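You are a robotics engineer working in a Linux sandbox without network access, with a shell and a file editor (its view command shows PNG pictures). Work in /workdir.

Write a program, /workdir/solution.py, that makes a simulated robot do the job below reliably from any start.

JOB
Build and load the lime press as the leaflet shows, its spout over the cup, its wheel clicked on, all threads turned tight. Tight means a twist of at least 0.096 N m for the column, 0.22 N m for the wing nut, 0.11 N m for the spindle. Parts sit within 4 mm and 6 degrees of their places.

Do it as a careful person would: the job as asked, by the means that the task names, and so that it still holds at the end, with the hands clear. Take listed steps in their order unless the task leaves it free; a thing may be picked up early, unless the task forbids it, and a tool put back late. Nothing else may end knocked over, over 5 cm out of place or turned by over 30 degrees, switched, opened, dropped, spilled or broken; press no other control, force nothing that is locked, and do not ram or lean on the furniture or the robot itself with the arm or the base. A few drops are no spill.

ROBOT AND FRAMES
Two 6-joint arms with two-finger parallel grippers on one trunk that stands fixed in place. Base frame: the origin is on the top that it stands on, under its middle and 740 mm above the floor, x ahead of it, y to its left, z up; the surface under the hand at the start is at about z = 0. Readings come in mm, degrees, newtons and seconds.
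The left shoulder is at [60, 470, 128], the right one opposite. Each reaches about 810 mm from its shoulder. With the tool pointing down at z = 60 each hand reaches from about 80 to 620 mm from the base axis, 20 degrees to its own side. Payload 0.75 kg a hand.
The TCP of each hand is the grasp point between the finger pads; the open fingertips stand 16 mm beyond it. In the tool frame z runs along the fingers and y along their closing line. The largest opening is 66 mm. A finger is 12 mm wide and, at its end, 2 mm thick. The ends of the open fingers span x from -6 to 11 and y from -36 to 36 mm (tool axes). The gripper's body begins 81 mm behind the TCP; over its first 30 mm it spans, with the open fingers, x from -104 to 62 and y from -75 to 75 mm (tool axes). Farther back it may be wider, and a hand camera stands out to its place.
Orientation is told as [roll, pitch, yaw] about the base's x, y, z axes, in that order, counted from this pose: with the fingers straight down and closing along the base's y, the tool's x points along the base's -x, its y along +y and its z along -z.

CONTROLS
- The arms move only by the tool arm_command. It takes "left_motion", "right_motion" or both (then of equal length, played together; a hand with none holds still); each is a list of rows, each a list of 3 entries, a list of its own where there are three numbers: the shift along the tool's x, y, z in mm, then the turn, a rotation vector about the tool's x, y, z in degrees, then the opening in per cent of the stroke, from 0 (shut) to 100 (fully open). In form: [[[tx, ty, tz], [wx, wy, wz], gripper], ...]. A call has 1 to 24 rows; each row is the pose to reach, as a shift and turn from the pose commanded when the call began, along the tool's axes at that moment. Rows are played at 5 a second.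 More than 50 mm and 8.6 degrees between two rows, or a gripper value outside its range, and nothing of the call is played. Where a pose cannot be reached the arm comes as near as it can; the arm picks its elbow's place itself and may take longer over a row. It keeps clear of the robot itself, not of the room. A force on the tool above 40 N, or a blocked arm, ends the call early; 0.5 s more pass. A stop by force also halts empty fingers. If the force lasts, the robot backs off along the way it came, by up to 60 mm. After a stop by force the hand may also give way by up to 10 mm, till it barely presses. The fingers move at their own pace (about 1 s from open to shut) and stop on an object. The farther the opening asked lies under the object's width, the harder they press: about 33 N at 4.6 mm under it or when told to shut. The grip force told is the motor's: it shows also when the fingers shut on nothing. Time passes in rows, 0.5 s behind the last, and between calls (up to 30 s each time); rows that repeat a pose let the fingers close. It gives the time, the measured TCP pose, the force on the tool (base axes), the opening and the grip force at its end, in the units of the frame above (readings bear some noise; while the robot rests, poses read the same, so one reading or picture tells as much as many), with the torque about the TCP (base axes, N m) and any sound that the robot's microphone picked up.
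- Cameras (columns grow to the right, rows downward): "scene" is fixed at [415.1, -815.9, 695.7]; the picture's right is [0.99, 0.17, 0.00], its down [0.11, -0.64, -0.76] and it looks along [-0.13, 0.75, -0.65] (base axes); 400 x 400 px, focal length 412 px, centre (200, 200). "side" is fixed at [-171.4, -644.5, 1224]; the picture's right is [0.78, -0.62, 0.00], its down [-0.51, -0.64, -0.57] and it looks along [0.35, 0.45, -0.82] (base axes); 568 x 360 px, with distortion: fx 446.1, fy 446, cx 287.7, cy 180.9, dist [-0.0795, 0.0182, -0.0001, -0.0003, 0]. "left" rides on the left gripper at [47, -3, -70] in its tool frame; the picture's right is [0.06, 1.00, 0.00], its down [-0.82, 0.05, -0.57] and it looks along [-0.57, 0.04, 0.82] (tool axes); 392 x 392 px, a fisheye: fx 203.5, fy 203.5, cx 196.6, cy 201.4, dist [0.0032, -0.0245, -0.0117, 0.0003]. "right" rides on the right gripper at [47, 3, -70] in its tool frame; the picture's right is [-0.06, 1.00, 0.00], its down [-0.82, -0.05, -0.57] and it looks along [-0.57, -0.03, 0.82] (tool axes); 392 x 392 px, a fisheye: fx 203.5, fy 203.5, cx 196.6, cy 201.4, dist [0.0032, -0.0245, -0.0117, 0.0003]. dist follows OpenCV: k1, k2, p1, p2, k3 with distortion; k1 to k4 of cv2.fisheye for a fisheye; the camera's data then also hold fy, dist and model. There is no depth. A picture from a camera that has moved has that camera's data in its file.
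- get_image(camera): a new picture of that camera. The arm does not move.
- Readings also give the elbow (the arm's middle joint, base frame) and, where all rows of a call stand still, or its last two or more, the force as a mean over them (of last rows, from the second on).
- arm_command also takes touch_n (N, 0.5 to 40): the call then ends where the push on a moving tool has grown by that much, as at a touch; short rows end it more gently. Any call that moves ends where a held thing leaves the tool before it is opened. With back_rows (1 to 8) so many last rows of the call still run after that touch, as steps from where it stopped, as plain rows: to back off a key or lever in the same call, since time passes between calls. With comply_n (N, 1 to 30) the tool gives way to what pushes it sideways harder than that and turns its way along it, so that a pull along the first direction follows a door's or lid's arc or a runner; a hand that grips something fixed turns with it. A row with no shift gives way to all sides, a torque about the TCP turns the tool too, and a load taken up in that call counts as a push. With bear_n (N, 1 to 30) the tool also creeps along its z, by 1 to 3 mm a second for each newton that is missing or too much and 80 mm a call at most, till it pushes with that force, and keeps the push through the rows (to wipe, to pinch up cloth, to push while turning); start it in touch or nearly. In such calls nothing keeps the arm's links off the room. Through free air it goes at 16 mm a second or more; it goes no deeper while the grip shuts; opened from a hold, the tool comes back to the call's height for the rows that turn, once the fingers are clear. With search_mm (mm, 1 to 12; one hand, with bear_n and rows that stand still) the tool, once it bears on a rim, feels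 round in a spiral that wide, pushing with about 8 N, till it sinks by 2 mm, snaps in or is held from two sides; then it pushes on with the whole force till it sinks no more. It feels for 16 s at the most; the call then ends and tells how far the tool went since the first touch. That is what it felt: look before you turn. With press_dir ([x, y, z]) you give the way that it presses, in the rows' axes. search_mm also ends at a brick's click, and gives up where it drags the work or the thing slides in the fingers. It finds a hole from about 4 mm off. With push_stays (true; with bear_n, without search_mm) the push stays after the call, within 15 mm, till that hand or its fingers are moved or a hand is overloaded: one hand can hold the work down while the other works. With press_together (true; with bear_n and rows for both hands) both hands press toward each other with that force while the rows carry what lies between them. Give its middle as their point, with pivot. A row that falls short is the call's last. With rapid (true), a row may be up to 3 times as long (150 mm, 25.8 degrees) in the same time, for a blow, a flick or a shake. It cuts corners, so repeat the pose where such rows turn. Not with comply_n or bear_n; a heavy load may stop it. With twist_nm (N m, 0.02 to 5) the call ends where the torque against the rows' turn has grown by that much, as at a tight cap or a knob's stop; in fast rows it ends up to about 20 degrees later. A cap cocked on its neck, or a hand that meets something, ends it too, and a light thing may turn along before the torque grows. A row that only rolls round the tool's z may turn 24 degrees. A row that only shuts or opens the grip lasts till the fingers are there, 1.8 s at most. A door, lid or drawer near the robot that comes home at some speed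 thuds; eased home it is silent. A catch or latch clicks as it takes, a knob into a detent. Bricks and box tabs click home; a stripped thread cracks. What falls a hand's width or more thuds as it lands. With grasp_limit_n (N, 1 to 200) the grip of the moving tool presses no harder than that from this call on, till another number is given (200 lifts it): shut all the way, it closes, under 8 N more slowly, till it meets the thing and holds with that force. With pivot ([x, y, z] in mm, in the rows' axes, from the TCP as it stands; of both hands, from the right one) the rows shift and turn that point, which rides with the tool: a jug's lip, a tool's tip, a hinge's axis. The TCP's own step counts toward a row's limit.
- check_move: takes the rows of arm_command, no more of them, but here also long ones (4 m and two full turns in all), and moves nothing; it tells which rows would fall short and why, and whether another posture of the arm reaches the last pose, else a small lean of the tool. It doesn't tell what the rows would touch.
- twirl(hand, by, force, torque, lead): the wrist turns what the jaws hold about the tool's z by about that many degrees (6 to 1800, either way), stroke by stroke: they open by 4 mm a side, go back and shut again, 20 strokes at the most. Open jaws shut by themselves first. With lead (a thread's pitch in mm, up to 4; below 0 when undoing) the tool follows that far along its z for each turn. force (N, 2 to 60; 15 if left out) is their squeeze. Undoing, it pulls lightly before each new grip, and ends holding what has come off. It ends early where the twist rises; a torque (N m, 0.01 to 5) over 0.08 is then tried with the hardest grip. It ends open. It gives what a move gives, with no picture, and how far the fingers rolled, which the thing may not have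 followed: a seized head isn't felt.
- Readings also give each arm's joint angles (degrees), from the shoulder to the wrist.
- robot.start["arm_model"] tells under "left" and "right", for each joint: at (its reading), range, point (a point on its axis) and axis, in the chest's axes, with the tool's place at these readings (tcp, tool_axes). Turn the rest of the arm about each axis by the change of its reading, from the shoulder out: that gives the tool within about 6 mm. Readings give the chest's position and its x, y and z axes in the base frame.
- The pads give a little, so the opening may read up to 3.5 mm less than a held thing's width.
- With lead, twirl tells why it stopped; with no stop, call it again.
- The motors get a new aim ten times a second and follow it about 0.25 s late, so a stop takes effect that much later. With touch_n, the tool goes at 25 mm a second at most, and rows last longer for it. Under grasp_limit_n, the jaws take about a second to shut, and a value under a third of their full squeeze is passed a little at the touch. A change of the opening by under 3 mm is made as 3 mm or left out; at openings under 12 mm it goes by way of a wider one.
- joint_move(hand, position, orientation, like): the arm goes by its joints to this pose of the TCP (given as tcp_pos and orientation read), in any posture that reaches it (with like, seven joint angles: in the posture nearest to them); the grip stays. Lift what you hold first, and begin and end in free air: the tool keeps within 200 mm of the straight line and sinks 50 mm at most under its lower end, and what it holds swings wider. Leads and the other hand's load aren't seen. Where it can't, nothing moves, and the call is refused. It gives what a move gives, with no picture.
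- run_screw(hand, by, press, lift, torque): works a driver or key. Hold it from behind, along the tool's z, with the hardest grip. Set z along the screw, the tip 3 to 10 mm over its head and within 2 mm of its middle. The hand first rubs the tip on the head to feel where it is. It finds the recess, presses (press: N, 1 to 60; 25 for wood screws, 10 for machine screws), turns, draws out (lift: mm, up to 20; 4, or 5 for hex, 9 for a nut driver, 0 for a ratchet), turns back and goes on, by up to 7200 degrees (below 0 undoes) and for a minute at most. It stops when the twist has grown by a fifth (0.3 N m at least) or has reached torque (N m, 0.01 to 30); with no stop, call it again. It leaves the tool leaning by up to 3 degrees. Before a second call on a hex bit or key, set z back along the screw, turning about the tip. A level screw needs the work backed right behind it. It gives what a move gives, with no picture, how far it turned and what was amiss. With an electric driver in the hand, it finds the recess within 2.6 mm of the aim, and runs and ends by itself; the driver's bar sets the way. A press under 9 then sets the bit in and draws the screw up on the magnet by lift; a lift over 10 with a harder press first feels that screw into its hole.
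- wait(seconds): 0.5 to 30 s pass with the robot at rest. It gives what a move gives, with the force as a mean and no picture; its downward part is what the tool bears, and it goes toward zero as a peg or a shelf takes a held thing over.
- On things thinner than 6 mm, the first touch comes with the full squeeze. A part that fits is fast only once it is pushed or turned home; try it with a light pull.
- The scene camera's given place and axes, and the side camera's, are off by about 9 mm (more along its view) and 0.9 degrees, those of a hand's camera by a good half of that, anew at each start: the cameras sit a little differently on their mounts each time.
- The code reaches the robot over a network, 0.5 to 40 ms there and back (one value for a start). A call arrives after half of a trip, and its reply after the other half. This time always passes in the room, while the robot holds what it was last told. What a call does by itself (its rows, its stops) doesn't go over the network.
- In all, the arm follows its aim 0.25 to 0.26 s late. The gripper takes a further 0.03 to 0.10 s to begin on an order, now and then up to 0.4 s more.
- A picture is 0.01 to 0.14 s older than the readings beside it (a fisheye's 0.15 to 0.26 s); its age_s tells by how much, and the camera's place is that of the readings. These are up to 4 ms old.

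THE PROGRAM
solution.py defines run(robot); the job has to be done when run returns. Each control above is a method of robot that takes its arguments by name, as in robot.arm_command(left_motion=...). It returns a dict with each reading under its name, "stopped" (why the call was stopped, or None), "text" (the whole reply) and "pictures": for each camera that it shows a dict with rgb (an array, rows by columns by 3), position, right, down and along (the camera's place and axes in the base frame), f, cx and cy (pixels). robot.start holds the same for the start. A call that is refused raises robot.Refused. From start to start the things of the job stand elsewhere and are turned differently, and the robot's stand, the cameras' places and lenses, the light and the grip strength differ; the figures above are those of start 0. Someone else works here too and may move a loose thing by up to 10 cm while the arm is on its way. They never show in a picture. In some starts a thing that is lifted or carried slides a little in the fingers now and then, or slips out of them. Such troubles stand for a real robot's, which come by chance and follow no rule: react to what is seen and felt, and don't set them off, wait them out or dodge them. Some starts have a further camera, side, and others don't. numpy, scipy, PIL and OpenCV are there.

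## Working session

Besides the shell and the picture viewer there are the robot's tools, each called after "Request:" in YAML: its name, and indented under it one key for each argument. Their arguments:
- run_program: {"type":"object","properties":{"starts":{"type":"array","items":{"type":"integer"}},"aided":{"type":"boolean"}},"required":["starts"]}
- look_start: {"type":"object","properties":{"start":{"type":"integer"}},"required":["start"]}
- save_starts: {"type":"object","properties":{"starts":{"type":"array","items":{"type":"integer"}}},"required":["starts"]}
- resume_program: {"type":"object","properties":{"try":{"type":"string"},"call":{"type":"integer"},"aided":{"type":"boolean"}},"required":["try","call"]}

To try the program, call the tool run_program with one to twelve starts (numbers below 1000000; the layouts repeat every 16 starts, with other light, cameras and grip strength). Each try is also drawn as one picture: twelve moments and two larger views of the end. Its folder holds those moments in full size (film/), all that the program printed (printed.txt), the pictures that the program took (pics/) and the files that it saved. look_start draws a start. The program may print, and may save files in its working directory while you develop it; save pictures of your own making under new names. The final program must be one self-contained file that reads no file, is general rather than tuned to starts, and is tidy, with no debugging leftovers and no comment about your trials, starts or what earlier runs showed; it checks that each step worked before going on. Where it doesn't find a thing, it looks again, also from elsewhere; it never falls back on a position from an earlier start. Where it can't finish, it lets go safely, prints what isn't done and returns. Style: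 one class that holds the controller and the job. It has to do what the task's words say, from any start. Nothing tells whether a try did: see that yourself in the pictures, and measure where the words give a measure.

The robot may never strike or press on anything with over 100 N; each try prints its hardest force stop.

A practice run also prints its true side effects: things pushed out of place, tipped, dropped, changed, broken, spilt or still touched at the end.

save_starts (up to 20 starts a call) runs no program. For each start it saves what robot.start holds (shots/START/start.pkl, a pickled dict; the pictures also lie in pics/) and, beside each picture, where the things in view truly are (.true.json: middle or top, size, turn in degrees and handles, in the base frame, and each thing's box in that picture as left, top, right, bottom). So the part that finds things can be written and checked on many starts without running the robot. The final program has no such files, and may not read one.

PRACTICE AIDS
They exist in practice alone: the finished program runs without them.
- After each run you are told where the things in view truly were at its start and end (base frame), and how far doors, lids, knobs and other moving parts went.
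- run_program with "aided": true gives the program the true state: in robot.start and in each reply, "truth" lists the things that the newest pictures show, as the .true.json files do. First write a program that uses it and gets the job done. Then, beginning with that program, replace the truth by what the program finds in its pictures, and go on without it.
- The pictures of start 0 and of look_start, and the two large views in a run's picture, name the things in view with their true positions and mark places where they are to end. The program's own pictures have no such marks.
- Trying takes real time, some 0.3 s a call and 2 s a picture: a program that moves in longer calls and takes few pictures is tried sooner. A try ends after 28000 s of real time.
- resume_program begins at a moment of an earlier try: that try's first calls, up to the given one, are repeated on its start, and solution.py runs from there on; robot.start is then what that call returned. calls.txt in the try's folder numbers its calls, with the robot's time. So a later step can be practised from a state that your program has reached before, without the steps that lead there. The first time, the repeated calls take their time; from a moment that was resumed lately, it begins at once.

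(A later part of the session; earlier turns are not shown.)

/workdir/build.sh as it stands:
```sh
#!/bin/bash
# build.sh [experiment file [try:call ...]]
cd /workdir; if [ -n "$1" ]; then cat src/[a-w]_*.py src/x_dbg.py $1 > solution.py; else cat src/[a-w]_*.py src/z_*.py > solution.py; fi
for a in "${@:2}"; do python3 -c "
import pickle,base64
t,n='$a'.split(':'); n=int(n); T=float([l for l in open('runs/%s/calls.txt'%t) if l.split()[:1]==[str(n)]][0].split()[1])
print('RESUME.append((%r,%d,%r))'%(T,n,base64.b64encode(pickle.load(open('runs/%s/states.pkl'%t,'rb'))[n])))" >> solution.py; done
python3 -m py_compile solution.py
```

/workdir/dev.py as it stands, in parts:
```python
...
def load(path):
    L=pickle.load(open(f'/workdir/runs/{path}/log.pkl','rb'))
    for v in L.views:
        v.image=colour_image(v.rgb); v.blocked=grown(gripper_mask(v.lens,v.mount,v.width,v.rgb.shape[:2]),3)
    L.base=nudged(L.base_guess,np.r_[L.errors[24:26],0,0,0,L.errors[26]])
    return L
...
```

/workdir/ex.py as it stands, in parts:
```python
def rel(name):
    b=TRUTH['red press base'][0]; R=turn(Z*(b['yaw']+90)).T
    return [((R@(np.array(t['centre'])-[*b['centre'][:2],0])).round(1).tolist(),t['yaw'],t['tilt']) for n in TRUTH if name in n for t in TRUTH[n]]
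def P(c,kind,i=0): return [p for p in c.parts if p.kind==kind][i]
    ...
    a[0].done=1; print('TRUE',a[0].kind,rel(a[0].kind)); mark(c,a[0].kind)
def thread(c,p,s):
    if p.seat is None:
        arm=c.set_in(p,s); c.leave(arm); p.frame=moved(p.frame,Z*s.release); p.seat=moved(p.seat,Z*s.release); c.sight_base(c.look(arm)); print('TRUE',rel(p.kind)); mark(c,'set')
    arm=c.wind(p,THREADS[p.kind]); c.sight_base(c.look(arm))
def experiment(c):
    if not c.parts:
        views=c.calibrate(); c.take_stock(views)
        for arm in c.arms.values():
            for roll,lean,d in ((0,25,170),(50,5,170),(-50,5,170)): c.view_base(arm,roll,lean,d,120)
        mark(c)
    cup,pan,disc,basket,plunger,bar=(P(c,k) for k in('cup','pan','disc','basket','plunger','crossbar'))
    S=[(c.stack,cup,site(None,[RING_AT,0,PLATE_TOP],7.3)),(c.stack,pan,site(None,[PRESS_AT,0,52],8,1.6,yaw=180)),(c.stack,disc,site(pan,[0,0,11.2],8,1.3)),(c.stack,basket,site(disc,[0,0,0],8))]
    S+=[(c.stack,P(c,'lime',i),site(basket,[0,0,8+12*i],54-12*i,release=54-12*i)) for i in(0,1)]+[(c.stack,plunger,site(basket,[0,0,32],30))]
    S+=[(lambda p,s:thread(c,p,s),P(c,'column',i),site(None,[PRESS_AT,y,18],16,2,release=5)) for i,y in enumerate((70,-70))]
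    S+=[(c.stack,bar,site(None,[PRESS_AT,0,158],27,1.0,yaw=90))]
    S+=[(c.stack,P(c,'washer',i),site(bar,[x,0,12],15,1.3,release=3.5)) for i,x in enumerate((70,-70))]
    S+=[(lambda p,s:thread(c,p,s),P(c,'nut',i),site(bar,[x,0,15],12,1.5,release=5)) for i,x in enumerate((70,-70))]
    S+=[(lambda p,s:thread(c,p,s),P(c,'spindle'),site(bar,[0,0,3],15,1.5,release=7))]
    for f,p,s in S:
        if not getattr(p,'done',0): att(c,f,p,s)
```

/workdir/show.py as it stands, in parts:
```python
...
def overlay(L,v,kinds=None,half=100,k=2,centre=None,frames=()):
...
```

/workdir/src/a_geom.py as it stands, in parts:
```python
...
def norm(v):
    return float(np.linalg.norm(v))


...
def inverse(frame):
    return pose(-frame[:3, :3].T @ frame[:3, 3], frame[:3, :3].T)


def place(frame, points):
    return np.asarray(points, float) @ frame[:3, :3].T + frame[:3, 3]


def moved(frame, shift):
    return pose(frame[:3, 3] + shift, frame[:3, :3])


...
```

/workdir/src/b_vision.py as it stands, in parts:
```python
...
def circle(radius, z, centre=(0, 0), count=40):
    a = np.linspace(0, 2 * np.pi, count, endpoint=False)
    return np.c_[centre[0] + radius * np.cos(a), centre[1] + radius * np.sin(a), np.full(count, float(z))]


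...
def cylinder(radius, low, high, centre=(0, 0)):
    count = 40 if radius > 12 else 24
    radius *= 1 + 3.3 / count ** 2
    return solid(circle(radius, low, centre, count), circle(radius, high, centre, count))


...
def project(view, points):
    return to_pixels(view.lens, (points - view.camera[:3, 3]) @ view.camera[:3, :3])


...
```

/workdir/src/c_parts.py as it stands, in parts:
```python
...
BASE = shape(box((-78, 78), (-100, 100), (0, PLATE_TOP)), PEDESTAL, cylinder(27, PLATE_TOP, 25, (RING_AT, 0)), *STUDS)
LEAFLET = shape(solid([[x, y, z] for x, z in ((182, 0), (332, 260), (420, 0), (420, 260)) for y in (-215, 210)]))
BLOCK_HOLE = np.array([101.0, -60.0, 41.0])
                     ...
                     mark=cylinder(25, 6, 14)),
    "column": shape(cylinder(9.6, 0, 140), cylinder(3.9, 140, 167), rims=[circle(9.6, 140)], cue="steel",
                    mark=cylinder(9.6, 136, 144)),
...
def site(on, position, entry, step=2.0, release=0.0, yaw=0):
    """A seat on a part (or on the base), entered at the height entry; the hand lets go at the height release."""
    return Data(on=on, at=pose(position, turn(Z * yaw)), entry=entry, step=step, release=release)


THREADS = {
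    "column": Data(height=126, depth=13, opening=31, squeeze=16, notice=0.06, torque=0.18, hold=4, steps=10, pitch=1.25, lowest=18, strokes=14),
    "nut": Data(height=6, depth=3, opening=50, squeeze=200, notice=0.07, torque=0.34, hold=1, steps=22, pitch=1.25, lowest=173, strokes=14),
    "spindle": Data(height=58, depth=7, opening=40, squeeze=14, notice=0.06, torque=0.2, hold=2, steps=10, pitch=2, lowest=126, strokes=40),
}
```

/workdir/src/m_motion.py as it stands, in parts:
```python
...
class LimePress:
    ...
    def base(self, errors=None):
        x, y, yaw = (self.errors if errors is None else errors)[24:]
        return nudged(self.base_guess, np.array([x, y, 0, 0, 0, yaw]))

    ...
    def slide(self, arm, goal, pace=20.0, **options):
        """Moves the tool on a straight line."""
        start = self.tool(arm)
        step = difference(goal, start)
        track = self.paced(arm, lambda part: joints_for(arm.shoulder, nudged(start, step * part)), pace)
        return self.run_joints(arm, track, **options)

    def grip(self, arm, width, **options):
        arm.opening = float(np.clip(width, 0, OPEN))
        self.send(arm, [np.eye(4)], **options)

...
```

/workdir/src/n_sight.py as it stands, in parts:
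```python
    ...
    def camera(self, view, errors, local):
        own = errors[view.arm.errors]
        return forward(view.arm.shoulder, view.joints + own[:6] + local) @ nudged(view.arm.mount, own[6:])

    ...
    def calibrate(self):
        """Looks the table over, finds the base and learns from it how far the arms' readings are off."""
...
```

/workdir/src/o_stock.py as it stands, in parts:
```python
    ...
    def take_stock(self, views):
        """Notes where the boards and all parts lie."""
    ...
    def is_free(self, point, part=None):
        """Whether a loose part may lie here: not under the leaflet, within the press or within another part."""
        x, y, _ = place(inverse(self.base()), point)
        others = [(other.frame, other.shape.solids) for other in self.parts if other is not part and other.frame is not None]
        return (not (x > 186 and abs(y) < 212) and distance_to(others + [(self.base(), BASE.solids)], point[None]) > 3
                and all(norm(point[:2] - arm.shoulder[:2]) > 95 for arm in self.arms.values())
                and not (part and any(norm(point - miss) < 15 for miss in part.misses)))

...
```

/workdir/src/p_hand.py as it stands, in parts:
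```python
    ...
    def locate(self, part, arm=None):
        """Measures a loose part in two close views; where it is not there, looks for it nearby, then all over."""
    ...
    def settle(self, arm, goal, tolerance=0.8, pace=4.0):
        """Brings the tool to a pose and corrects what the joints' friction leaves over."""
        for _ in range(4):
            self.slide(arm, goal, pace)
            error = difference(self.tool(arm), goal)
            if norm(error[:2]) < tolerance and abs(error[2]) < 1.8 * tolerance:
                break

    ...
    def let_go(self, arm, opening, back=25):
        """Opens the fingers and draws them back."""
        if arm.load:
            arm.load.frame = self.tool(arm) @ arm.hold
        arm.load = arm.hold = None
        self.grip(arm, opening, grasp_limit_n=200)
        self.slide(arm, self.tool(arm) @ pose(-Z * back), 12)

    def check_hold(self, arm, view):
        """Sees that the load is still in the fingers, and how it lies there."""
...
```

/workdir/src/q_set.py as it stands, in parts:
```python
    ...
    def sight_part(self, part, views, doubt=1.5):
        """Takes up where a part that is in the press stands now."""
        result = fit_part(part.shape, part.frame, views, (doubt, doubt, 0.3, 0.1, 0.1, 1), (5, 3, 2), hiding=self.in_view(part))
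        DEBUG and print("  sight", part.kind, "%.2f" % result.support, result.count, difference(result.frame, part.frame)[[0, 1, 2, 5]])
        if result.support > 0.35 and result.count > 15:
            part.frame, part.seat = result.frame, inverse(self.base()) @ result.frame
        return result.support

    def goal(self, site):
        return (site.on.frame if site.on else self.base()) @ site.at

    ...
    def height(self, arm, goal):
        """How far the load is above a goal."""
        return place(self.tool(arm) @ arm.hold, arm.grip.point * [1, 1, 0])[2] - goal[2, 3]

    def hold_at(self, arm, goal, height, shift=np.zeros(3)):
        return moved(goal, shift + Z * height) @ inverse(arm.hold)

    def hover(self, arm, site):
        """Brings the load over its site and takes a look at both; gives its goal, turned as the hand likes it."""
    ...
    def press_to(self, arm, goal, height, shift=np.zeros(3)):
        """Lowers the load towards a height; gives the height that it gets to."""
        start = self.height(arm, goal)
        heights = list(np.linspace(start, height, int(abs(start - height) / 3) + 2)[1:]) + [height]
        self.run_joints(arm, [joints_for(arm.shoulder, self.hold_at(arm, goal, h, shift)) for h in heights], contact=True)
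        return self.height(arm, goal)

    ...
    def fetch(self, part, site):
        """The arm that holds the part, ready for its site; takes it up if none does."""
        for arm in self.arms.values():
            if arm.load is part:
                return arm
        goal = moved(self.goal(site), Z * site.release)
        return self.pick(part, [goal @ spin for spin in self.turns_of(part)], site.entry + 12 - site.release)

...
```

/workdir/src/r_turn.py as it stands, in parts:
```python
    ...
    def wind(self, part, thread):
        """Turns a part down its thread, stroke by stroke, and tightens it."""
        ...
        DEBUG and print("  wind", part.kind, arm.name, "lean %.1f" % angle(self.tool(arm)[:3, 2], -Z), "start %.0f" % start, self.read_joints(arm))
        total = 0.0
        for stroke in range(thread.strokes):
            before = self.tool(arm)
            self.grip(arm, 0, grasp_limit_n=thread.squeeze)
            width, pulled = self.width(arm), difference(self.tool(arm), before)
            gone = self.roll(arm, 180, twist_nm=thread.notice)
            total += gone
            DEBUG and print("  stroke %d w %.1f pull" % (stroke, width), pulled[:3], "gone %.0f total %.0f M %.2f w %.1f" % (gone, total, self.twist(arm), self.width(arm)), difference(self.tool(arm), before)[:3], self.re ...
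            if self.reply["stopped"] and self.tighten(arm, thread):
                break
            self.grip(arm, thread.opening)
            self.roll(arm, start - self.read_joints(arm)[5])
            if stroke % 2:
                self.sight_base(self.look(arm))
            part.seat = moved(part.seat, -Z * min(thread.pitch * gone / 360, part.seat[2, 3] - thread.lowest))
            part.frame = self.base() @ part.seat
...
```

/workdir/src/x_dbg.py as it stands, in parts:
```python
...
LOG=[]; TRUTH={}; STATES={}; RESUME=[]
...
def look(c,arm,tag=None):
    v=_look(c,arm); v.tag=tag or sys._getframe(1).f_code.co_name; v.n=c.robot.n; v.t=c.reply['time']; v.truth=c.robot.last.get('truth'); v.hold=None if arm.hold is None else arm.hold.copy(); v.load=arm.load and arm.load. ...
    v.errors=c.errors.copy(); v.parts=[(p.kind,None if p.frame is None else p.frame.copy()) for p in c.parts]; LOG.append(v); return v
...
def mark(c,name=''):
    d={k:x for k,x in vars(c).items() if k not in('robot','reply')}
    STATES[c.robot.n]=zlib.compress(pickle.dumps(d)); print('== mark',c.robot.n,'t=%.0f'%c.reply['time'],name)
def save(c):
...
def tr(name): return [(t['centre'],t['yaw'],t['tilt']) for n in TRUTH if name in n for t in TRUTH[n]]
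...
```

Request:
resume_program:
  try: "021_start5"
  call: 602
  aided: true

```text
start 5: the program ran to its end; ended at 1711 s after 684 calls; force stops 0; side effects: press spindle is still touched; picture: runs/022_start5/film.png
truly, at the start (base frame, mm): red press base middle [355.0, 20.0, 30.0], turned -90.0 degrees; blue juice cup middle [219.0, 339.0, 18.0], turned 103.0 degrees; juice pan middle [483.0, 345.0, 24.0], turned 178.0 degrees; black drain disc middle [357.0, 340.0, 14.0], turned -94.0 degrees; steel basket middle [481.0, 173.0, 41.0], turned 82.0 degrees; lime slice middle [270.0, 463.0, 6.0], turned 81.0 degrees; lime slice middle [277.0, 195.0, 16.0], turned 126.0 degrees; wooden plunger middle [365.0, 207.0, 38.0], turned -94.0 degrees; red crossbar middle [401.0, -235.0, 31.0], turned -90.0 degrees; washer middle [336.0, -147.0, 22.0], turned -90.0 degrees; washer middle [276.0, -147.0, 22.0], turned -90.0 degrees; column middle [471.0, -150.0, 94.0], turned -90.0 degrees; wing nut middle [440.0, -308.0, 18.0], turned -87.0 degrees; column middle [471.0, -210.0, 94.0], turned -90.0 degrees; wing nut middle [276.0, -215.0, 20.0], turned -90.0 degrees; spindle middle [402.0, -416.0, 12.0], turned 124.0 degrees
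truly, at the end (base frame, mm): red press base middle [363.0, 14.0, 30.0], turned -95.0 degrees; blue juice cup middle [318.0, 16.0, 36.0], turned 112.0 degrees; juice pan middle [376.0, 12.0, 66.0], turned -96.0 degrees; black drain disc middle [385.0, 12.0, 67.0], turned -132.0 degrees; steel basket middle [384.0, 12.0, 94.0], turned 61.0 degrees; lime slice middle [383.0, 11.0, 89.0], turned 15.0 degrees; wooden plunger middle [384.0, 11.0, 123.0], turned -116.0 degrees; red crossbar middle [385.0, 12.0, 165.0], turned -95.0 degrees; washer middle [391.0, 82.0, 170.0], turned -125.0 degrees; washer middle [379.0, -57.0, 170.0], turned -111.0 degrees; column middle [391.0, 81.0, 102.0], turned -66.0 degrees; wing nut middle [391.0, 81.0, 181.0], turned 86.0 degrees; column middle [379.0, -58.0, 102.0], turned -81.0 degrees; wing nut middle [379.0, -58.0, 181.0], turned -132.0 degrees; spindle middle [379.0, 14.0, 224.0], turned -61.0 degrees; black hand wheel middle [502.0, -368.0, 18.0], turned -22.0 degrees
]
  poke [ 1.5 -2.6] at [ 1.8 -3.7 17.8] reached 15.9 of entry 15.0 [-1.0, -0.2, 6.9]
  poke [ 2.6 -1.5] at [ 2.9 -1.2 17.2] reached 15.9 of entry 15.0 [-2.3, -4.9, 6.2]
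  poke [ 3. -0.] at [ 1.7  1.4 18.4] reached 18.3 of entry 15.0 [-0.1, 0.6, 7.9]
  poke [2.6 1.5] at [ 2.5  2.5 19.1] reached 19.1 of entry 15.0 [0.8, 0.9, 9.3]
TROUBLE the spindle does not go into its place
  base False [0. 0. 0.]
  hold 0.68 171 [ 4.5  0.   0.5 -0.1  4.1  0.1]
  sight crossbar 0.56 177 [ 2.9 -1.8 -0.  -2. ]
  poke [0. 0.] at [ 0.2  0.6 19. ] reached 13.3 of entry 15.0 [-0.1, -1.7, 6.5]
  poke [1.3 0.7] at [ 0.6  0.3 17.4] reached 14.0 of entry 15.0 [-1.0, -2.3, 7.1]
  poke [0.  1.5] at [-1.6  1.  17.6] reached 13.9 of entry 15.0 [-2.5, -5.9, 5.2]
  poke [-1.3  0.7] at [-1.8  1.2 19. ] reached 16.2 of entry 15.0 [-0.2, -0.1, 5.7]
  poke [-1.3 -0.8] at [-3.2  0.8 18.9] reached 13.7 of entry 15.0 [1.6, -0.8, 6.4]
  poke [-0.  -1.5] at [ 0.5 -1.6 18.8] reached 16.3 of entry 15.0 [1.2, 1.3, 6.8]
  poke [ 1.3 -0.8] at [ 1.4 -0.7 19.1] reached 13.9 of entry 15.0 [-3.2, -6.9, 6.7]
  poke [1.5 2.6] at [ 2.   3.5 17.8] reached 16.2 of entry 15.0 [1.2, 0.8, 6.2]
  poke [0. 3.] at [ 0.9  2.9 18.3] reached 16.3 of entry 15.0 [1.0, 1.6, 6.9]
  poke [-1.5  2.6] at [-1.1  2.2 18.2] reached 16.5 of entry 15.0 [-0.1, 0.7, 6.6]
  poke [-2.6  1.5] at [-2.1  1.3 17.5] reached 16.2 of entry 15.0 [0.8, -0.2, 6.0]
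  poke [-3.  0.] at [-3.4 -0.3 19.2] reached 16.1 of entry 15.0 [1.7, 0.5, 6.6]
  poke [-2.6 -1.5] at [-3.1 -1.3 18.9] reached 16.0 of entry 15.0 [-1.1, 1.9, 5.1]
  poke [-1.5 -2.6] at [-1.9 -3.1 17.1] reached 15.9 of entry 15.0 [-0.2, 0.4, 6.2]
  poke [-0. -3.] at [-0.2 -3.6 18.6] reached 16.0 of entry 15.0 [1.6, 0.5, 6.3]
  poke [ 1.5 -2.6] at [ 1.2 -2.6 19. ] reached 15.8 of entry 15.0 [-0.2, -0.3, 6.0]
  poke [ 2.6 -1.5] at [ 3.1 -1.4 18.2] reached 13.3 of entry 15.0 [-2.7, -7.5, 7.0]
  poke [ 3. -0.] at [ 2.8 -0.3 18.3] reached 14.4 of entry 15.0 [-0.3, -0.4, 5.6]
  poke [2.6 1.5] at [ 1.7  1.7 19.2] reached 13.1 of entry 15.0 [-4.8, -8.0, 6.0]
TROUBLE the spindle does not go into its place
Traceback (most recent call last):
  File "solution.py", line 1607, in run
    try: experiment(c)
         ~~~~~~~~~~^^^
  File "solution.py", line 1639, in experiment
    if not getattr(p,'done',0): att(c,f,p,s)
                                ~~~^^^^^^^^^
  File "solution.py", line 1618, in att
    else: raise Trouble('gave up')
          ^^^^^^^^^^^^^^^^^^^^^^^^
<run_path>.Trouble: gave up
```

```bash
cd /workdir; head -90 runs/022_start5/printed.txt | sed 's/\[(\[\([^]]*\)\], \([^,]*\), \([^)]*\))\]$/T \1 \2/' | cut -c1-190
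```

```text
  measure washer [ 338.3 -146.4   22.8] [0.01, 0.07, 1.0] support 0.80 colour 0.75
  plan washer right lean 30 w 22 cost 31 32
  last look 0.68 0.66 [-0.2  0.2  0.4 -0.   0.3  0. ] [-0.4  1.  -0.3 -0.1 -0.  -0. ]
  grasp [-0.6  0.7 -0.1  0.1  0.1  0.1] w 20.8 f 33.3 [2.4, 1.8, 0.0]
  base False [0. 0. 0.]
  hold 0.73 61 [-0.1 -0.1 -0.1  0.1 -0.6 -0. ]
  sight crossbar 0.64 273 [-0.6 -0.9 -0.5 -0. ]
  poke [0. 0.] at [-1.  -2.3 20.7] reached 7.8 of entry 15.0 [4.0, 8.9, 1.6]
  down to 7.2 [1.6, 4.7, -0.9]
  base False [0. 0. 0.]
  base False [0. 0. 0.]
  inspect washer 0.66 0.70 [1.4 1.1 2.1 0.  0.  1.5] [ 23.7  70.2 171.4]
TRUE washer [([22.0, 69.0, 170.0], -119.0, 0), ([-80.0, -167.0, 22.0], -90.0, 0)]
== mark 637 t=851 washer
  measure washer [ 278.1 -146.1   23.2] [0.0, -0.0, 1.0] support 0.86 colour 0.75
  plan washer right lean 0 w 22 cost 13 155
  last look 0.89 0.95 [-0.1  0.2 -0.1 -0.1  0.7 -0. ] [-0.1  0.2 -0.2 -0.   0.  -0. ]
  grasp [-0.5  0.2  0.4  0.2 -0.2 -0.2] w 20.5 f 33.6 [-1.6, -0.9, 2.2]
  hold 0.59 70 [-1.8  0.1 -1.1  0.   0.  -0. ]
  sight crossbar 0.46 72 [-0.   1.5  0.   0. ]
  poke [0. 0.] at [-1.1  0.4 17.5] reached 15.8 of entry 15.0 [2.4, 4.9, 6.9]
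  poke [1.1 0.6] at [ 1.4  0.8 15.2] reached 8.7 of entry 15.0 [3.8, 4.6, 2.8]
  down to 2.3 [5.2, 5.6, 2.6]
  base False [0. 0. 0.]
  inspect washer 0.70 0.73 [-0.4  0.7  2.1 -0.   0.1 -0.4] [ 22.1 -68.8 171.6]
TRUE washer [([21.0, 70.0, 170.0], -120.0, 0), ([22.0, -69.0, 170.0], -106.0, 0)]
== mark 676 t=902 washer
  measure nut [ 441.4 -308.2   19.8] [-1.0, -0.03, 0.07] support 0.77 colour 0.95
  plan nut right lean -64 w 39 cost 37 7
  last look 0.64 0.51 [ 0.1  0.1  0.2 -0.2  0.3  0. ] [ 0.7  0.2 -0.1 -0.   0.  -0. ]
  grasp [ 0.8  0.5 -0.8  0.4 -0.  -0.1] w 38.1 f 32.9 [-0.9, 0.6, 3.6]
  base True [-0.3  1.1 -0. ]
  hold 0.67 91 [-0.6 -0.   2.   0.  -1.9  0.2]
  sight crossbar 0.75 62 [ 0.  -2.3 -0.1 -0.3]
  poke [0. 0.] at [ 0.3 -0.5 14.4] reached 7.0 of entry 12.0 [2.1, 3.7, 1.6]
  down to 7.0 [2.4, 5.3, 3.1]
TRUE [([23.0, 70.0, 189.0], 106.0, 0), ([-79.0, -235.0, 20.0], -90.0, 0)]
== mark 703 t=941 set
  wind nut left lean 0.1 start -155 [ -49.3   30.    53.    -1.1   98.6 -153.1]
  stroke 0 w 14.9 pull [-0.3 -0.1 -0.1] gone 179 total 179 M 0.06 w 14.9 [-0.7  1.5 -0.7] [-0.4, -1.8, -1.0] T 23.0, 70.0, 188.0 -73.0
  stroke 1 w 14.9 pull [ 0.4 -0.1 -0.1] gone 179 total 358 M 0.09 w 14.9 [ 0.2  2.3 -0.7] [-1.6, 4.3, 0.0] T 23.0, 70.0, 188.0 109.0
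  stroke 2 w 14.9 pull [-0.1  1.1 -0.9] gone 179 total 538 M 0.10 w 14.9 [ 0.4  1.8 -1.6] [0.1, 1.1, 5.3] T 23.0, 70.0, 187.0 -70.0
  stroke 3 w 14.9 pull [0.4 0.5 0. ] gone 179 total 716 M 0.06 w 14.9 [-0.1  2.4 -0.6] [-1.5, 2.7, 0.1] T 23.0, 70.0, 186.0 112.0
  stroke 4 w 14.9 pull [0.3 0.4 0. ] gone 179 total 895 M 0.05 w 14.6 [-0.1  1.8 -0.3] [-0.2, 1.8, 0.0] T 23.0, 70.0, 186.0 -66.0
  stroke 5 w 14.3 pull [-0.8 -1.4 -0.2] gone 180 total 1075 M 0.05 w 14.3 [-1.7  5.6 -1. ] [-7.4, 8.5, 2.4] T 23.0, 70.0, 185.0 114.0
  stroke 6 w 14.9 pull [0.9 0.6 0. ] gone 179 total 1254 M 0.07 w 14.6 [ 1.3 -0.2 -0.4] [0.7, -1.2, -2.4] T 22.0, 70.0, 184.0 -68.0
  stroke 7 w 14.6 pull [ 0.2  1.7 -1.5] gone 179 total 1433 M 0.08 w 14.6 [ 0.4  1.6 -2. ] [-0.5, -0.8, 3.9] T 23.0, 70.0, 184.0 114.0
  stroke 8 w 14.3 pull [ 0.1  0.5 -1. ] gone 179 total 1612 M 0.07 w 14.6 [-0.5  2.9 -1.7] [-3.1, 5.1, -0.5] T 23.0, 70.0, 183.0 -63.0
  stroke 9 w 14.6 pull [-0.2 -0.8  0.2] gone 179 total 1791 M 0.08 w 14.6 [-1.   1.9 -0.5] [-2.0, 3.4, 2.0] T 23.0, 70.0, 183.0 119.0
  stroke 10 w 14.6 pull [-0.2 -0.6  0. ] gone 179 total 1970 M 0.11 w 14.6 [-0.6  2.1 -0.6] [-0.6, 3.1, 0.4] T 23.0, 70.0, 182.0 -59.0
  stroke 11 w 14.6 pull [-0.1 -0.4 -0.2] gone 179 total 2149 M 0.11 w 14.6 [-1.3  3.7 -1. ] [-3.8, 6.5, -0.4] T 23.0, 70.0, 181.0 123.0
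  [792 1080s] stopped in row 3 (left hand): the torque grew by the amount asked
  stroke 12 w 14.6 pull [-0.4 -0.2 -0.2] gone 23 total 2172 M -0.20 w 14.6 [-1.6 -0.8 -0. ] [0.0, -1.1, -0.4] T 22.0, 70.0, 181.0 91.0
  tighten 1.5:0.18 1.3:0.18 1.3:0.20 1.9:0.46 w 14.6
TRUE nut [([22.0, 70.0, 181.0], 91.0, 0), ([-80.0, -235.0, 20.0], -90.0, 0)]
== mark 801 t=1088 nut
  measure nut [ 274.3 -210.6   16.2] [0.0, -0.0, 1.0] support 0.45 colour 0.72
  plan nut right lean 10 w 39 cost 6 21
  last look 0.28 0.11 [-0.   0.4  0.1  0.   0.1  0.6] [-0.2  0.5 -0.1 -0.   0.   0.1]
TROUBLE the nut has been moved
  measure nut [ 277.4 -214.7   22.3] [0.0, 0.0, 1.0] support 0.78 colour 0.93
  plan nut right lean 10 w 15.6 cost 6 42
  last look 0.79 0.82 [-0.   0.1  0.2 -0.   0.2 -0.1] [ 0.   0.2  0.1 -0.  -0.  -0.2]
  grasp [ 0.4 -0.6 -1.2 -0.  -0.   0.1] w 14.9 f 33.2 [0.2, -1.0, 3.5]
  hold 0.72 82 [-0.9 -0.   0.2  0.1  0.6  0. ]
  sight crossbar 0.48 61 [-0.3  2.5  0.  -0.1]
  poke [0. 0.] at [-0.4  0.6 16.2] reached 7.5 of entry 12.0 [4.6, 6.5, 3.2]
  down to 7.5 [3.8, 2.7, 5.4]
TRUE [([22.0, 70.0, 181.0], 91.0, 0), ([22.0, -70.0, 189.0], -121.0, 0)]
== mark 839 t=1137 set
  wind nut right lean 0.4 start -20 [ 53.5  39.5  36.1  -1.6 104.4 -18.2]
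  stroke 0 w 14.6 pull [ 0.3  0.3 -0.2] gone 179 total 179 M 0.04 w 14.6 [-0.2 -1.7 -0.8] [-6.6, -6.5, 0.0] T 22.0, -70.0, 188.0 60.0
  stroke 1 w 14.6 pull [ 0.5  0.2 -0.2] gone 179 total 358 M 0.08 w 14.6 [ 0.1 -2.  -0.7] [-6.3, -8.5, -0.3] T 22.0, -70.0, 188.0 -119.0
  stroke 2 w 14.6 pull [ 0.  -0.8  0.3] gone 179 total 538 M 0.04 w 14.6 [ 0.1 -0.5 -0.6] [5.0, 7.0, 2.6] T 22.0, -70.0, 187.0 61.0
  stroke 3 w 14.6 pull [-0.  -0.5  0.2] gone 179 total 717 M 0.06 w 14.6 [-1.  -4.3 -0.3] [-4.5, -5.3, 0.6] T 22.0, -70.0, 186.0 -119.0
  stroke 4 w 14.6 pull [ 0.3 -1.2  0.3] gone 179 total 896 M 0.05 w 14.6 [ 0.8  0.9 -0.2] [2.9, 5.3, -0.2] T 22.0, -70.0, 186.0 62.0
  stroke 5 w 14.6 pull [-0.1 -0.3 -0.4] gone 179 total 1076 M 0.06 w 14.6 [-0.1 -1.2 -1. ] [-0.2, -0.9, -0.1] T 22.0, -70.0, 185.0 -118.0
  stroke 6 w 14.6 pull [ 1.4 -0.2  1. ] gone 179 total 1255 M 0.07 w 14.6 [ 1.1 -0.9  0.5] [-1.1, -0.6, -1.4] T 22.0, -70.0, 184.0 62.0
  stroke 7 w 14.6 pull [ 0.9 -1.  -1.7] gone 179 total 1434 M 0.07 w 14.6 [ 1.3  1.  -2.3] [5.1, 4.8, 5.9] T 22.0, -70.0, 184.0 -118.0
  stroke 8 w 14.6 pull [ 1.6 -0.2  0.7] gone 179 total 1613 M 0.08 w 14.6 [1.9 0.2 0.2] [0.5, -0.4, 2.9] T 22.0, -70.0, 183.0 62.0
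  stroke 9 w 14.6 pull [ 0.8 -0.4  0.5] gone 180 total 1793 M 0.06 w 14.6 [ 0.7 -0.7 -0.2] [3.3, 2.2, 0.3] T 22.0, -70.0, 183.0 -118.0
  stroke 10 w 14.6 pull [ 1.2  0.3 -1.2] gone 179 total 1972 M 0.05 w 14.6 [ 1.  -0.7 -1.7] [-4.4, -4.6, 0.2] T 22.0, -70.0, 182.0 62.0
  stroke 11 w 14.6 pull [ 1.2 -0.4 -0.4] gone 179 total 2152 M 0.20 w 14.6 [ 0.6 -1.6 -0.7] [-3.1, -4.9, -5.2] T 22.0, -70.0, 181.0 -118.0
  [949 1292s] stopped in row 2 (right hand): the torque grew by the amount asked
  stroke 12 w 14.6 pull [ 0.2 -0.3  0.5] gone 12 total 2164 M -0.13 w 14.9 [ 0.6 -0.   0.5] [4.3, 4.7, 5.4] T 22.0, -70.0, 181.0 -126.0
  tighten 1.1:0.24 1.1:0.15 1.2:0.11 1.1:0.14 1.1:0.23 1.2:0.24 1.3:0.22 1.2:0.20 1.4:0.39 w 14.9
TRUE nut [([22.0, 70.0, 181.0], 91.0, 0), ([22.0, -70.0, 181.0], -127.0, 0)]
== mark 963 t=1303 nut
  measure spindle [ 596.7 -207.5   12.8] [0.98, -0.06, 0.2] support 0.27 colour 0.85
  measure spindle [ 649.  -204.3   10.9] [0.98, -0.05, 0.17] support 0.27 colour 0.87
```

```bash
cd /workdir && for r in 019_start0 020_start0 020_start3 021_start14 021_start4 021_start5 022_start5; do echo $r $(stat -c %y runs/$r/solution.py | cut -c12-19) $(ls -tr runs/$r/pics | head -1 | xargs -I{} stat -c %y runs/$r/pics/{} | cut -c12-19) $(stat -c %y runs/$r/film.png | cut -c12-19); done; stat -c %y src/r_turn.py build.sh show.py; sed -n '90,125p' runs/022_start5/printed.txt | cut -c1-170; python3 show.py 022_start5 | cut -c1-1800
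```

```text
019_start0 12:41:31 00:00:00 00:00:00
020_start0 13:22:42 00:00:00 00:00:00
020_start3 13:22:41 00:00:00 00:00:00
021_start14 13:50:55 00:00:00 00:00:00
021_start4 13:50:55 00:00:00 00:00:00
021_start5 13:50:55 00:00:00 00:00:00
022_start5 14:14:53 00:00:00 00:00:00
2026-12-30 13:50:17.778301586 +0000
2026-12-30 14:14:38.527442972 +0000
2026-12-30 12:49:23.706995450 +0000
  measure spindle [ 649.  -204.3   10.9] [0.98, -0.05, 0.17] support 0.27 colour 0.87
  measure spindle [ 587.2 -181.    39.9] [-0.0, 0.0, 1.0] support 0.55 colour 0.35
  measure spindle [ 582.7 -177.7   34.7] [-0.03, 0.01, 1.0] support 0.27 colour 0.20
  measure spindle [ 631.  -207.9   17.5] [0.98, -0.03, 0.2] support 0.28 colour 0.62
  measure spindle [ 586.9 -182.    29.8] [0.0, 0.0, 1.0] support 0.26 colour 0.17
  measure spindle [ 593.9 -194.8    4. ] [0.87, 0.49, -0.02] support 0.37 colour 0.87
TROUBLE no hand can take the spindle to its place
  measure spindle [ 584.3 -195.8    6.6] [-1.0, -0.0, -0.01] support 0.35 colour 0.70
  measure spindle [ 595.5 -203.3   13.3] [0.98, 0.02, 0.2] support 0.27 colour 0.82
  measure spindle [ 561.1 -205.1   59.1] [0.24, -0.0, 0.97] support 0.29 colour 0.58
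  measure spindle [ 595.5 -207.4   12.5] [0.97, 0.23, 0.11] support 0.24 colour 0.77
  measure spindle [ 623.5 -218.1   24.1] [0.98, 0.0, 0.21] support 0.22 colour 0.63
  measure spindle [ 561.5 -202.9    2.6] [-0.94, -0.27, 0.18] support 0.25 colour 0.35
  measure spindle [ 640.7 -196.3    6.8] [-0.98, 0.03, 0.17] support 0.21 colour 0.98
  measure spindle [ 639.7 -213.2   21.7] [0.97, -0.11, 0.2] support 0.19 colour 0.93
  measure spindle [ 606.2 -228.    21.4] [1.0, -0.01, 0.07] support 0.24 colour 0.46
  measure spindle [ 402.4 -417.5   11.7] [-0.71, -0.68, 0.2] support 0.39 colour 0.56
  plan spindle right lean 46 w 28 cost 19 26
  last look 0.43 0.61 [-1.1  0.6  1.6  0.2 -0.2  1. ] [-0.3  0.1  0.  -0.1  0.1  0.3]
  grasp [-0.1  0.4 -1.   0.2 -0.1  0.4] w 27.0 f 33.2 [0.0, -2.3, 3.3]
  base False [0. 0. 0.]
  hold 0.85 169 [ 0.8  0.4  1.8 -0.4  2.5  0.4]
  sight crossbar 0.75 184 [ 0.   0.2 -0.1 -0.4]
  poke [0. 0.] at [-2.4  1.  18.4] reached 14.0 of entry 15.0 [0.2, -3.1, 6.7]
  poke [1.3 0.7] at [ 2.7  0.3 21. ] reached 16.6 of entry 15.0 [0.2, 1.0, 6.5]
  poke [0.  1.5] at [ 1.5 -0.9 17.6] reached 18.0 of entry 15.0 [2.1, 1.8, 6.9]
  poke [-1.3  0.7] at [-1.4  0.8 18.2] reached 15.8 of entry 15.0 [-2.5, -3.1, 6.3]
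  poke [-1.3 -0.8] at [ 0.8 -1.7 18.8] reached 18.0 of entry 15.0 [0.5, 0.3, 7.6]
  poke [-0.  -1.5] at [-0.8 -2.3 18. ] reached 15.8 of entry 15.0 [-2.5, -5.6, 8.0]
  poke [ 1.3 -0.8] at [-5.2  3.9 19.9] reached 18.0 of entry 15.0 [-0.3, 1.1, 6.9]
  poke [1.5 2.6] at [ 0.2  2.8 18. ] reached 18.1 of entry 15.0 [0.6, 0.9, 7.9]
  poke [0. 3.] at [ 0.5  2.8 17.9] reached 17.9 of entry 15.0 [0.4, -0.2, 8.4]
  poke [-1.5  2.6] at [-1.5  2.7 18. ] reached 18.0 of entry 15.0 [-1.0, 0.0, 6.9]
  poke [-2.6  1.5] at [-2.3  0.9 18. ] reached 18.0 of entry 15.0 [-0.3, 0.1, 8.0]
  poke [-3.  0.] at [-3.1  0.3 18.1] reached 18.0 of entry 15.0 [0.3, 0.8, 6.5]
  poke [-2.6 -1.5] at [-2.4 -1.8 18.9] reached 18.0 of entry 15.0 [0.0, -0.1, 6.9]
0 r look_at  n605 | 1 r look_at  n608 | 2 r pick  n611 | 3 r hover washer n621 | 4 r two_views  n634 | 5 r look_at  n637 | 6 r look_at  n640 | 7 r look_at  n643 | 8 r pick  n646 | 9 r hover washer n654 | 10 r two_views  n673 | 11 r look_at  n676 | 12 r look_at  n679 | 13 r look_at  n682 | 14 r pick  n685 | 15 r hover nut n694 | 16 r thread  n703 | 17 l come_over  n708 | 18 l wind  n722 | 19 l wind  n736 | 20 l wind  n750 | 21 l wind  n766 | 22 l wind  n780 | 23 l wind  n790 | 24 l thread  n801 | 25 r look_at  n805 | 26 r look_at  n808 | 27 r pick  n811 | 28 r look_at  n814 | 29 r look_at  n817 | 30 r pick  n820 | 31 r hover nut n828 | 32 r thread  n839 | 33 r come_over  n843 | 34 r wind  n862 | 35 r wind  n880 | 36 r wind  n898 | 37 r wind  n913 | 38 r wind  n929 | 39 r wind  n945 | 40 r thread  n963 | 41 r look_at  n966 | 42 r look_at  n969 | 43 r look_at  n972 | 44 r look_at  n975 | 53 r look_at  n1004 | 54 r look_at  n1007 | 55 r look_at  n1010 | 56 r look_at  n1013 | 65 r look_at  n1042 | 66 r look_at  n1045 | 67 r look_at  n1048 | 68 r look_at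  n1051 | 69 r look_at  n1054 | 70 r look_at  n1057 | 71 r pick  n1060 | 72 r hover spindle n1069 | 73 r hover spindle n1179
```

```bash
cd /workdir
python3 - <<'E'
from show import *
L=load('022_start5'); ims=[]
for i,k in ((41,0),(69,1),(70,1),(71,1),(72,2),(73,2)):
    v=L.views[i]
    if k==0: im=overlay(L,v,['spindle'],190,1,(196,196))
    else:
        F=dict(L.views[71].parts)['spindle']
        if k==1: v.parts=[('spindle',F)]
        c=project(v,place(F if k==1 else v.camera@inverse(v.mount)@v.hold,[0,0,39])); im=overlay(L,v,['spindle','crossbar'],55 if k==1 else 95,3,tuple(c))
    ims.append(cv2.resize(im,(380,380),interpolation=cv2.INTER_AREA))
cv2.imwrite('v/s.png',np.vstack([np.hstack(ims[:3]),np.hstack(ims[3:])]))
E
```

```text
(no output)
```

View /workdir/v/s.png

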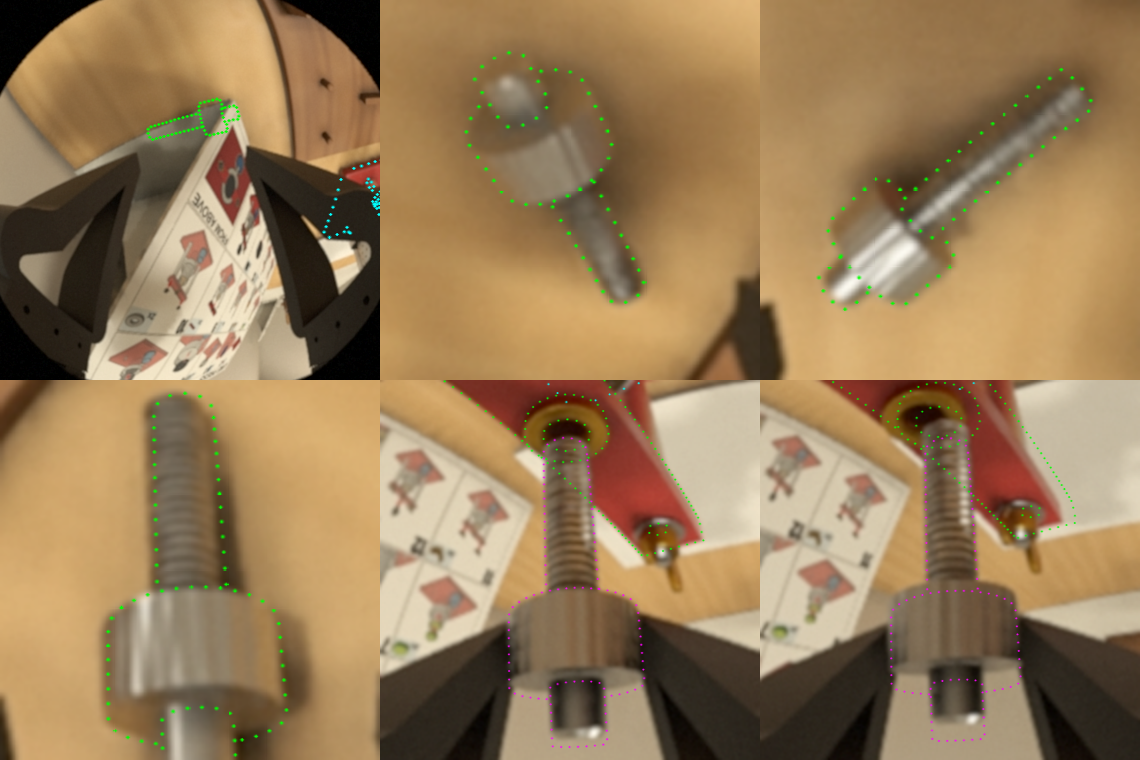

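```bash
cd /workdir && cp ex.py ex_full.py && python3 - <<'E'
s=open('src/c_parts.py').read()
s=s.replace("for y in (-215, 210)]","for y in (-232, 228)]")
s=s.replace('cylinder(9.6, 0, 140), cylinder(3.9, 140, 167), rims=[circle(9.6, 140)]','cylinder(9.6, 0, 138.5), cylinder(3.9, 138.5, 167), rims=[circle(9.6, 138.5)]')
open('src/c_parts.py','w').write(s)
s=open('src/o_stock.py').read()
s=s.replace("not (x > 186 and abs(y) < 212)","not (x > 186 and abs(y) < 212 + 35 * (x > 200))")
open('src/o_stock.py','w').write(s)
s=open('src/x_dbg.py').read()
s=s.replace("print('== mark',c.robot.n,'t=%.0f'%c.reply['time'],name)","print('== mark',c.robot.n,'t=%.0f wall=%.0f'%(c.reply['time'],time.time()-T0),name)").replace("LOG=[];","T0=time.time(); LOG=[];")
open('src/x_dbg.py','w').write(s)
s=open('ex.py').read()
s=s[:s.index("def thread(")]+'''def experiment(c):
    views=c.calibrate(); c.take_stock(views); mark(c)
    bar=P(c,'crossbar'); p=P(c,'spindle'); c.locate(bar); s=site(bar,[0,0,3],15,1.5,release=7)
    arm=c.fetch(p,s); goal=c.hover(arm,s); mark(c,'hover')
    def T(): 
        v=c.look(arm); print('h %.1f'%c.height(arm,goal),'sp',tr('spindle'),'bar',tr('crossbar'),c.reply[arm.name+'_ft_force']); return v
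    c.slide(arm,c.hold_at(arm,goal,22),5); c.settle(arm,c.hold_at(arm,goal,19)); v=T(); c.check_hold(arm,v); c.sight_part(bar,[v]); goal[:3,3]=c.goal(s)[:3,3]
    c.settle(arm,c.hold_at(arm,goal,18)); T()
    c.press_to(arm,goal,10); T(); c.press_to(arm,goal,6); T(); mark(c,'pressed')
    c.grip(arm,33); T(); c.let_go(arm,40); print(tr('spindle')); c.look(arm);  print(tr('spindle')); mark(c,'released')
    p.frame=moved(goal,Z*12.5); p.seat=inverse(c.base())@p.frame; th=THREADS['spindle']; th.strokes=6; th.lowest=0
    c.wind(p,th); c.look(arm); print(tr('spindle'),tr('crossbar')); mark(c)
'''
open('ex.py','w').write(s)
s=open('src/r_turn.py').read()
s=s.replace("[x for x in rel(part.kind) if abs(x[0][0] - 23) < 9 and abs(x[0][1] - part.seat[1, 3]) < 9]","min(rel(part.kind), key=lambda x: norm(x[0] - part.seat[:3, 3]))")
open('src/r_turn.py','w').write(s)
E
./build.sh ex.py
```

```text
(no output)
```

Request:
run_program:
  starts: [5,9]
  aided: true

```text
start 5: the program ran to its end; ended at 86 s after 60 calls; force stops 0; side effects: none; picture: runs/023_start5/film.png
truly, at the start (base frame, mm): red press base middle [355.0, 20.0, 30.0], turned -90.0 degrees; blue juice cup middle [219.0, 339.0, 18.0], turned 103.0 degrees; juice pan middle [483.0, 345.0, 24.0], turned 178.0 degrees; black drain disc middle [357.0, 340.0, 14.0], turned -94.0 degrees; steel basket middle [481.0, 173.0, 41.0], turned 82.0 degrees; lime slice middle [270.0, 463.0, 6.0], turned 81.0 degrees; lime slice middle [277.0, 195.0, 16.0], turned 126.0 degrees; wooden plunger middle [365.0, 207.0, 38.0], turned -94.0 degrees; red crossbar middle [401.0, -235.0, 31.0], turned -90.0 degrees; washer middle [336.0, -147.0, 22.0], turned -90.0 degrees; washer middle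 [276.0, -147.0, 22.0], turned -90.0 degrees; column middle [471.0, -150.0, 94.0], turned -90.0 degrees; wing nut middle [440.0, -308.0, 18.0], turned -87.0 degrees; column middle [471.0, -210.0, 94.0], turned -90.0 degrees; wing nut middle [276.0, -215.0, 20.0], turned -90.0 degrees; spindle middle [402.0, -416.0, 12.0], turned 124.0 degrees
truly, at the end (base frame, mm): red press base middle [355.0, 20.0, 30.0], turned -90.0 degrees; blue juice cup middle [219.0, 339.0, 18.0], turned 103.0 degrees; juice pan middle [483.0, 345.0, 24.0], turned 178.0 degrees; black drain disc middle [357.0, 340.0, 14.0], turned -94.0 degrees; steel basket middle [481.0, 173.0, 41.0], turned 82.0 degrees; lime slice middle [270.0, 463.0, 6.0], turned 81.0 degrees; lime slice middle [277.0, 195.0, 16.0], turned 126.0 degrees; wooden plunger middle [365.0, 207.0, 38.0], turned -94.0 degrees; red crossbar middle [401.0, -235.0, 31.0], turned -90.0 degrees; washer middle [336.0, -147.0, 22.0], turned -90.0 degrees; washer middle [276.0, -147.0, 22.0], turned -90.0 degrees; column middle [471.0, -150.0, 94.0], turned -90.0 degrees; wing nut middle [440.0, -308.0, 18.0], turned -87.0 degrees; column middle [471.0, -210.0, 94.0], turned -90.0 degrees; wing nut middle [276.0, -215.0, 20.0], turned -90.0 degrees; spindle middle [402.0, -416.0, 12.0], turned 124.0 degrees
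== mark 45 t=49 wall=71 
  measure crossbar [ 403.7 -234.5   32.3] [-0.0, 0.0, 1.0] support 0.65 colour 0.90
  measure spindle [ 402.8 -414.1    4. ] [-0.7, -0.69, 0.2] support 0.39 colour 0.42
  plan spindle right lean -64 w 28 cost 36 8
  last look 0.26 0.11 [ 0.2  0.5 -0.6 -0.1  0.1 -0. ] [-0.2  0.3  0.1  0.  -0.  -0.4]
Traceback (most recent call last):
  File "solution.py", line 1607, in run
    try: experiment(c)
         ~~~~~~~~~~^^^
  File "solution.py", line 1623, in experiment
    arm=c.fetch(p,s); goal=c.hover(arm,s); mark(c,'hover')
  File "solution.py", line 1427, in fetch
    return self.pick(part, [goal @ spin for spin in self.turns_of(part)], site.entry + 12 - site.release)
           ~~~~~~~~~^^^^^^^^^^^^^^^^^^^^^^^^^^^^^^^^^^^^^^^^^^^^^^^^^^^^^^^^^^^^^^^^^^^^^^^^^^^^^^^^^^^^^
  File "solution.py", line 1296, in pick
    raise Trouble(f"the {part.kind} has been moved")
<run_path>.Trouble: the spindle has been moved

start 9: the program ran to its end; ended at 87 s after 57 calls; force stops 0; side effects: none; picture: runs/023_start9/film.png
truly, at the start (base frame, mm): red press base middle [306.0, -30.0, 30.0], turned -90.0 degrees; blue juice cup middle [204.0, 346.0, 28.0], turned -47.0 degrees; juice pan middle [459.0, 328.0, 21.0], turned -133.0 degrees; black drain disc middle [333.0, 342.0, 14.0], turned -13.0 degrees; steel basket middle [424.0, 204.0, 41.0], turned -166.0 degrees; lime slice middle [135.0, 268.0, 6.0], turned 6.0 degrees; lime slice middle [223.0, 151.0, 16.0], turned 128.0 degrees; wooden plunger middle [311.0, 166.0, 38.0], turned -92.0 degrees; red crossbar middle [348.0, -305.0, 31.0], turned -90.0 degrees; washer middle [283.0, -217.0, 22.0], turned -90.0 degrees; washer middle [223.0, -216.0, 22.0], turned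 -90.0 degrees; column middle [418.0, -220.0, 94.0], turned -90.0 degrees; wing nut middle [283.0, -285.0, 20.0], turned -90.0 degrees; column middle [418.0, -280.0, 94.0], turned -90.0 degrees; wing nut middle [168.0, -410.0, 10.0], turned 86.0 degrees; spindle middle [423.0, -313.0, 22.0], turned 98.0 degrees
truly, at the end (base frame, mm): red press base middle [306.0, -30.0, 30.0], turned -90.0 degrees; blue juice cup middle [204.0, 346.0, 28.0], turned -47.0 degrees; juice pan middle [459.0, 328.0, 21.0], turned -133.0 degrees; black drain disc middle [333.0, 342.0, 14.0], turned -13.0 degrees; steel basket middle [424.0, 204.0, 41.0], turned -166.0 degrees; lime slice middle [135.0, 268.0, 6.0], turned 6.0 degrees; lime slice middle [223.0, 151.0, 16.0], turned 128.0 degrees; wooden plunger middle [311.0, 166.0, 38.0], turned -92.0 degrees; red crossbar middle [348.0, -305.0, 31.0], turned -90.0 degrees; washer middle [283.0, -217.0, 22.0], turned -90.0 degrees; washer middle [223.0, -216.0, 22.0], turned -90.0 degrees; column middle [418.0, -220.0, 94.0], turned -90.0 degrees; wing nut middle [283.0, -285.0, 20.0], turned -90.0 degrees; column middle [418.0, -280.0, 94.0], turned -90.0 degrees; wing nut middle [168.0, -410.0, 10.0], turned 86.0 degrees; spindle middle [423.0, -313.0, 22.0], turned 98.0 degrees
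== mark 45 t=50 wall=74 
  measure crossbar [ 341.9 -303.2   32. ] [0.0, -0.01, 1.0] support 0.68 colour 0.90
  measure spindle [ 478.2 -272.8   19.9] [-0.04, 0.97, 0.23] support 0.39 colour 0.73
Traceback (most recent call last):
  File "solution.py", line 1607, in run
    try: experiment(c)
         ~~~~~~~~~~^^^
  File "solution.py", line 1623, in experiment
    arm=c.fetch(p,s); goal=c.hover(arm,s); mark(c,'hover')
  File "solution.py", line 1427, in fetch
    return self.pick(part, [goal @ spin for spin in self.turns_of(part)], site.entry + 12 - site.release)
           ~~~~~~~~~^^^^^^^^^^^^^^^^^^^^^^^^^^^^^^^^^^^^^^^^^^^^^^^^^^^^^^^^^^^^^^^^^^^^^^^^^^^^^^^^^^^^^
  File "solution.py", line 1284, in pick
    raise Trouble(f"no hand can take the {part.kind} to its place")
<run_path>.Trouble: no hand can take the spindle to its place
```

```bash
cd /workdir && python3 show.py 023_start5; python3 show.py 023_start9; python3 - <<'E'
from show import *
ims=[]
for r,idx in (('023_start5',(16,17,18)),('023_start9',(16,17,4))):
    L=load(r); F=dict(L.parts)['spindle']
    for i in idx:
        v=L.views[i]; print(dict(v.parts).get('spindle',np.eye(4))[:3,3]); v.parts=[('spindle',F)]
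        c=project(v,place(F,[0,0,39])); ims.append(cv2.resize(overlay(L,v,['spindle'],60 if r[-1]=='5' else 110,3,tuple(c)),(360,360),interpolation=cv2.INTER_AREA))
cv2.imwrite('v/s.png',np.vstack([np.hstack(ims[:3]),np.hstack(ims[3:])]))
E
```

```text
14 r look_at  n48 | 15 r look_at  n51 | 16 r look_at  n54 | 17 r look_at  n57 | 18 r pick  n60
14 r look_at  n48 | 15 r look_at  n51 | 16 r look_at  n54 | 17 r look_at  n57
[ 434.21 -394.92    4.46]
[ 434.21 -394.92    4.46]
[ 430.07 -387.39   -3.84]
[ 480.55 -324.19   12.15]
[ 480.55 -324.19   12.15]
[0. 0. 0.]
```

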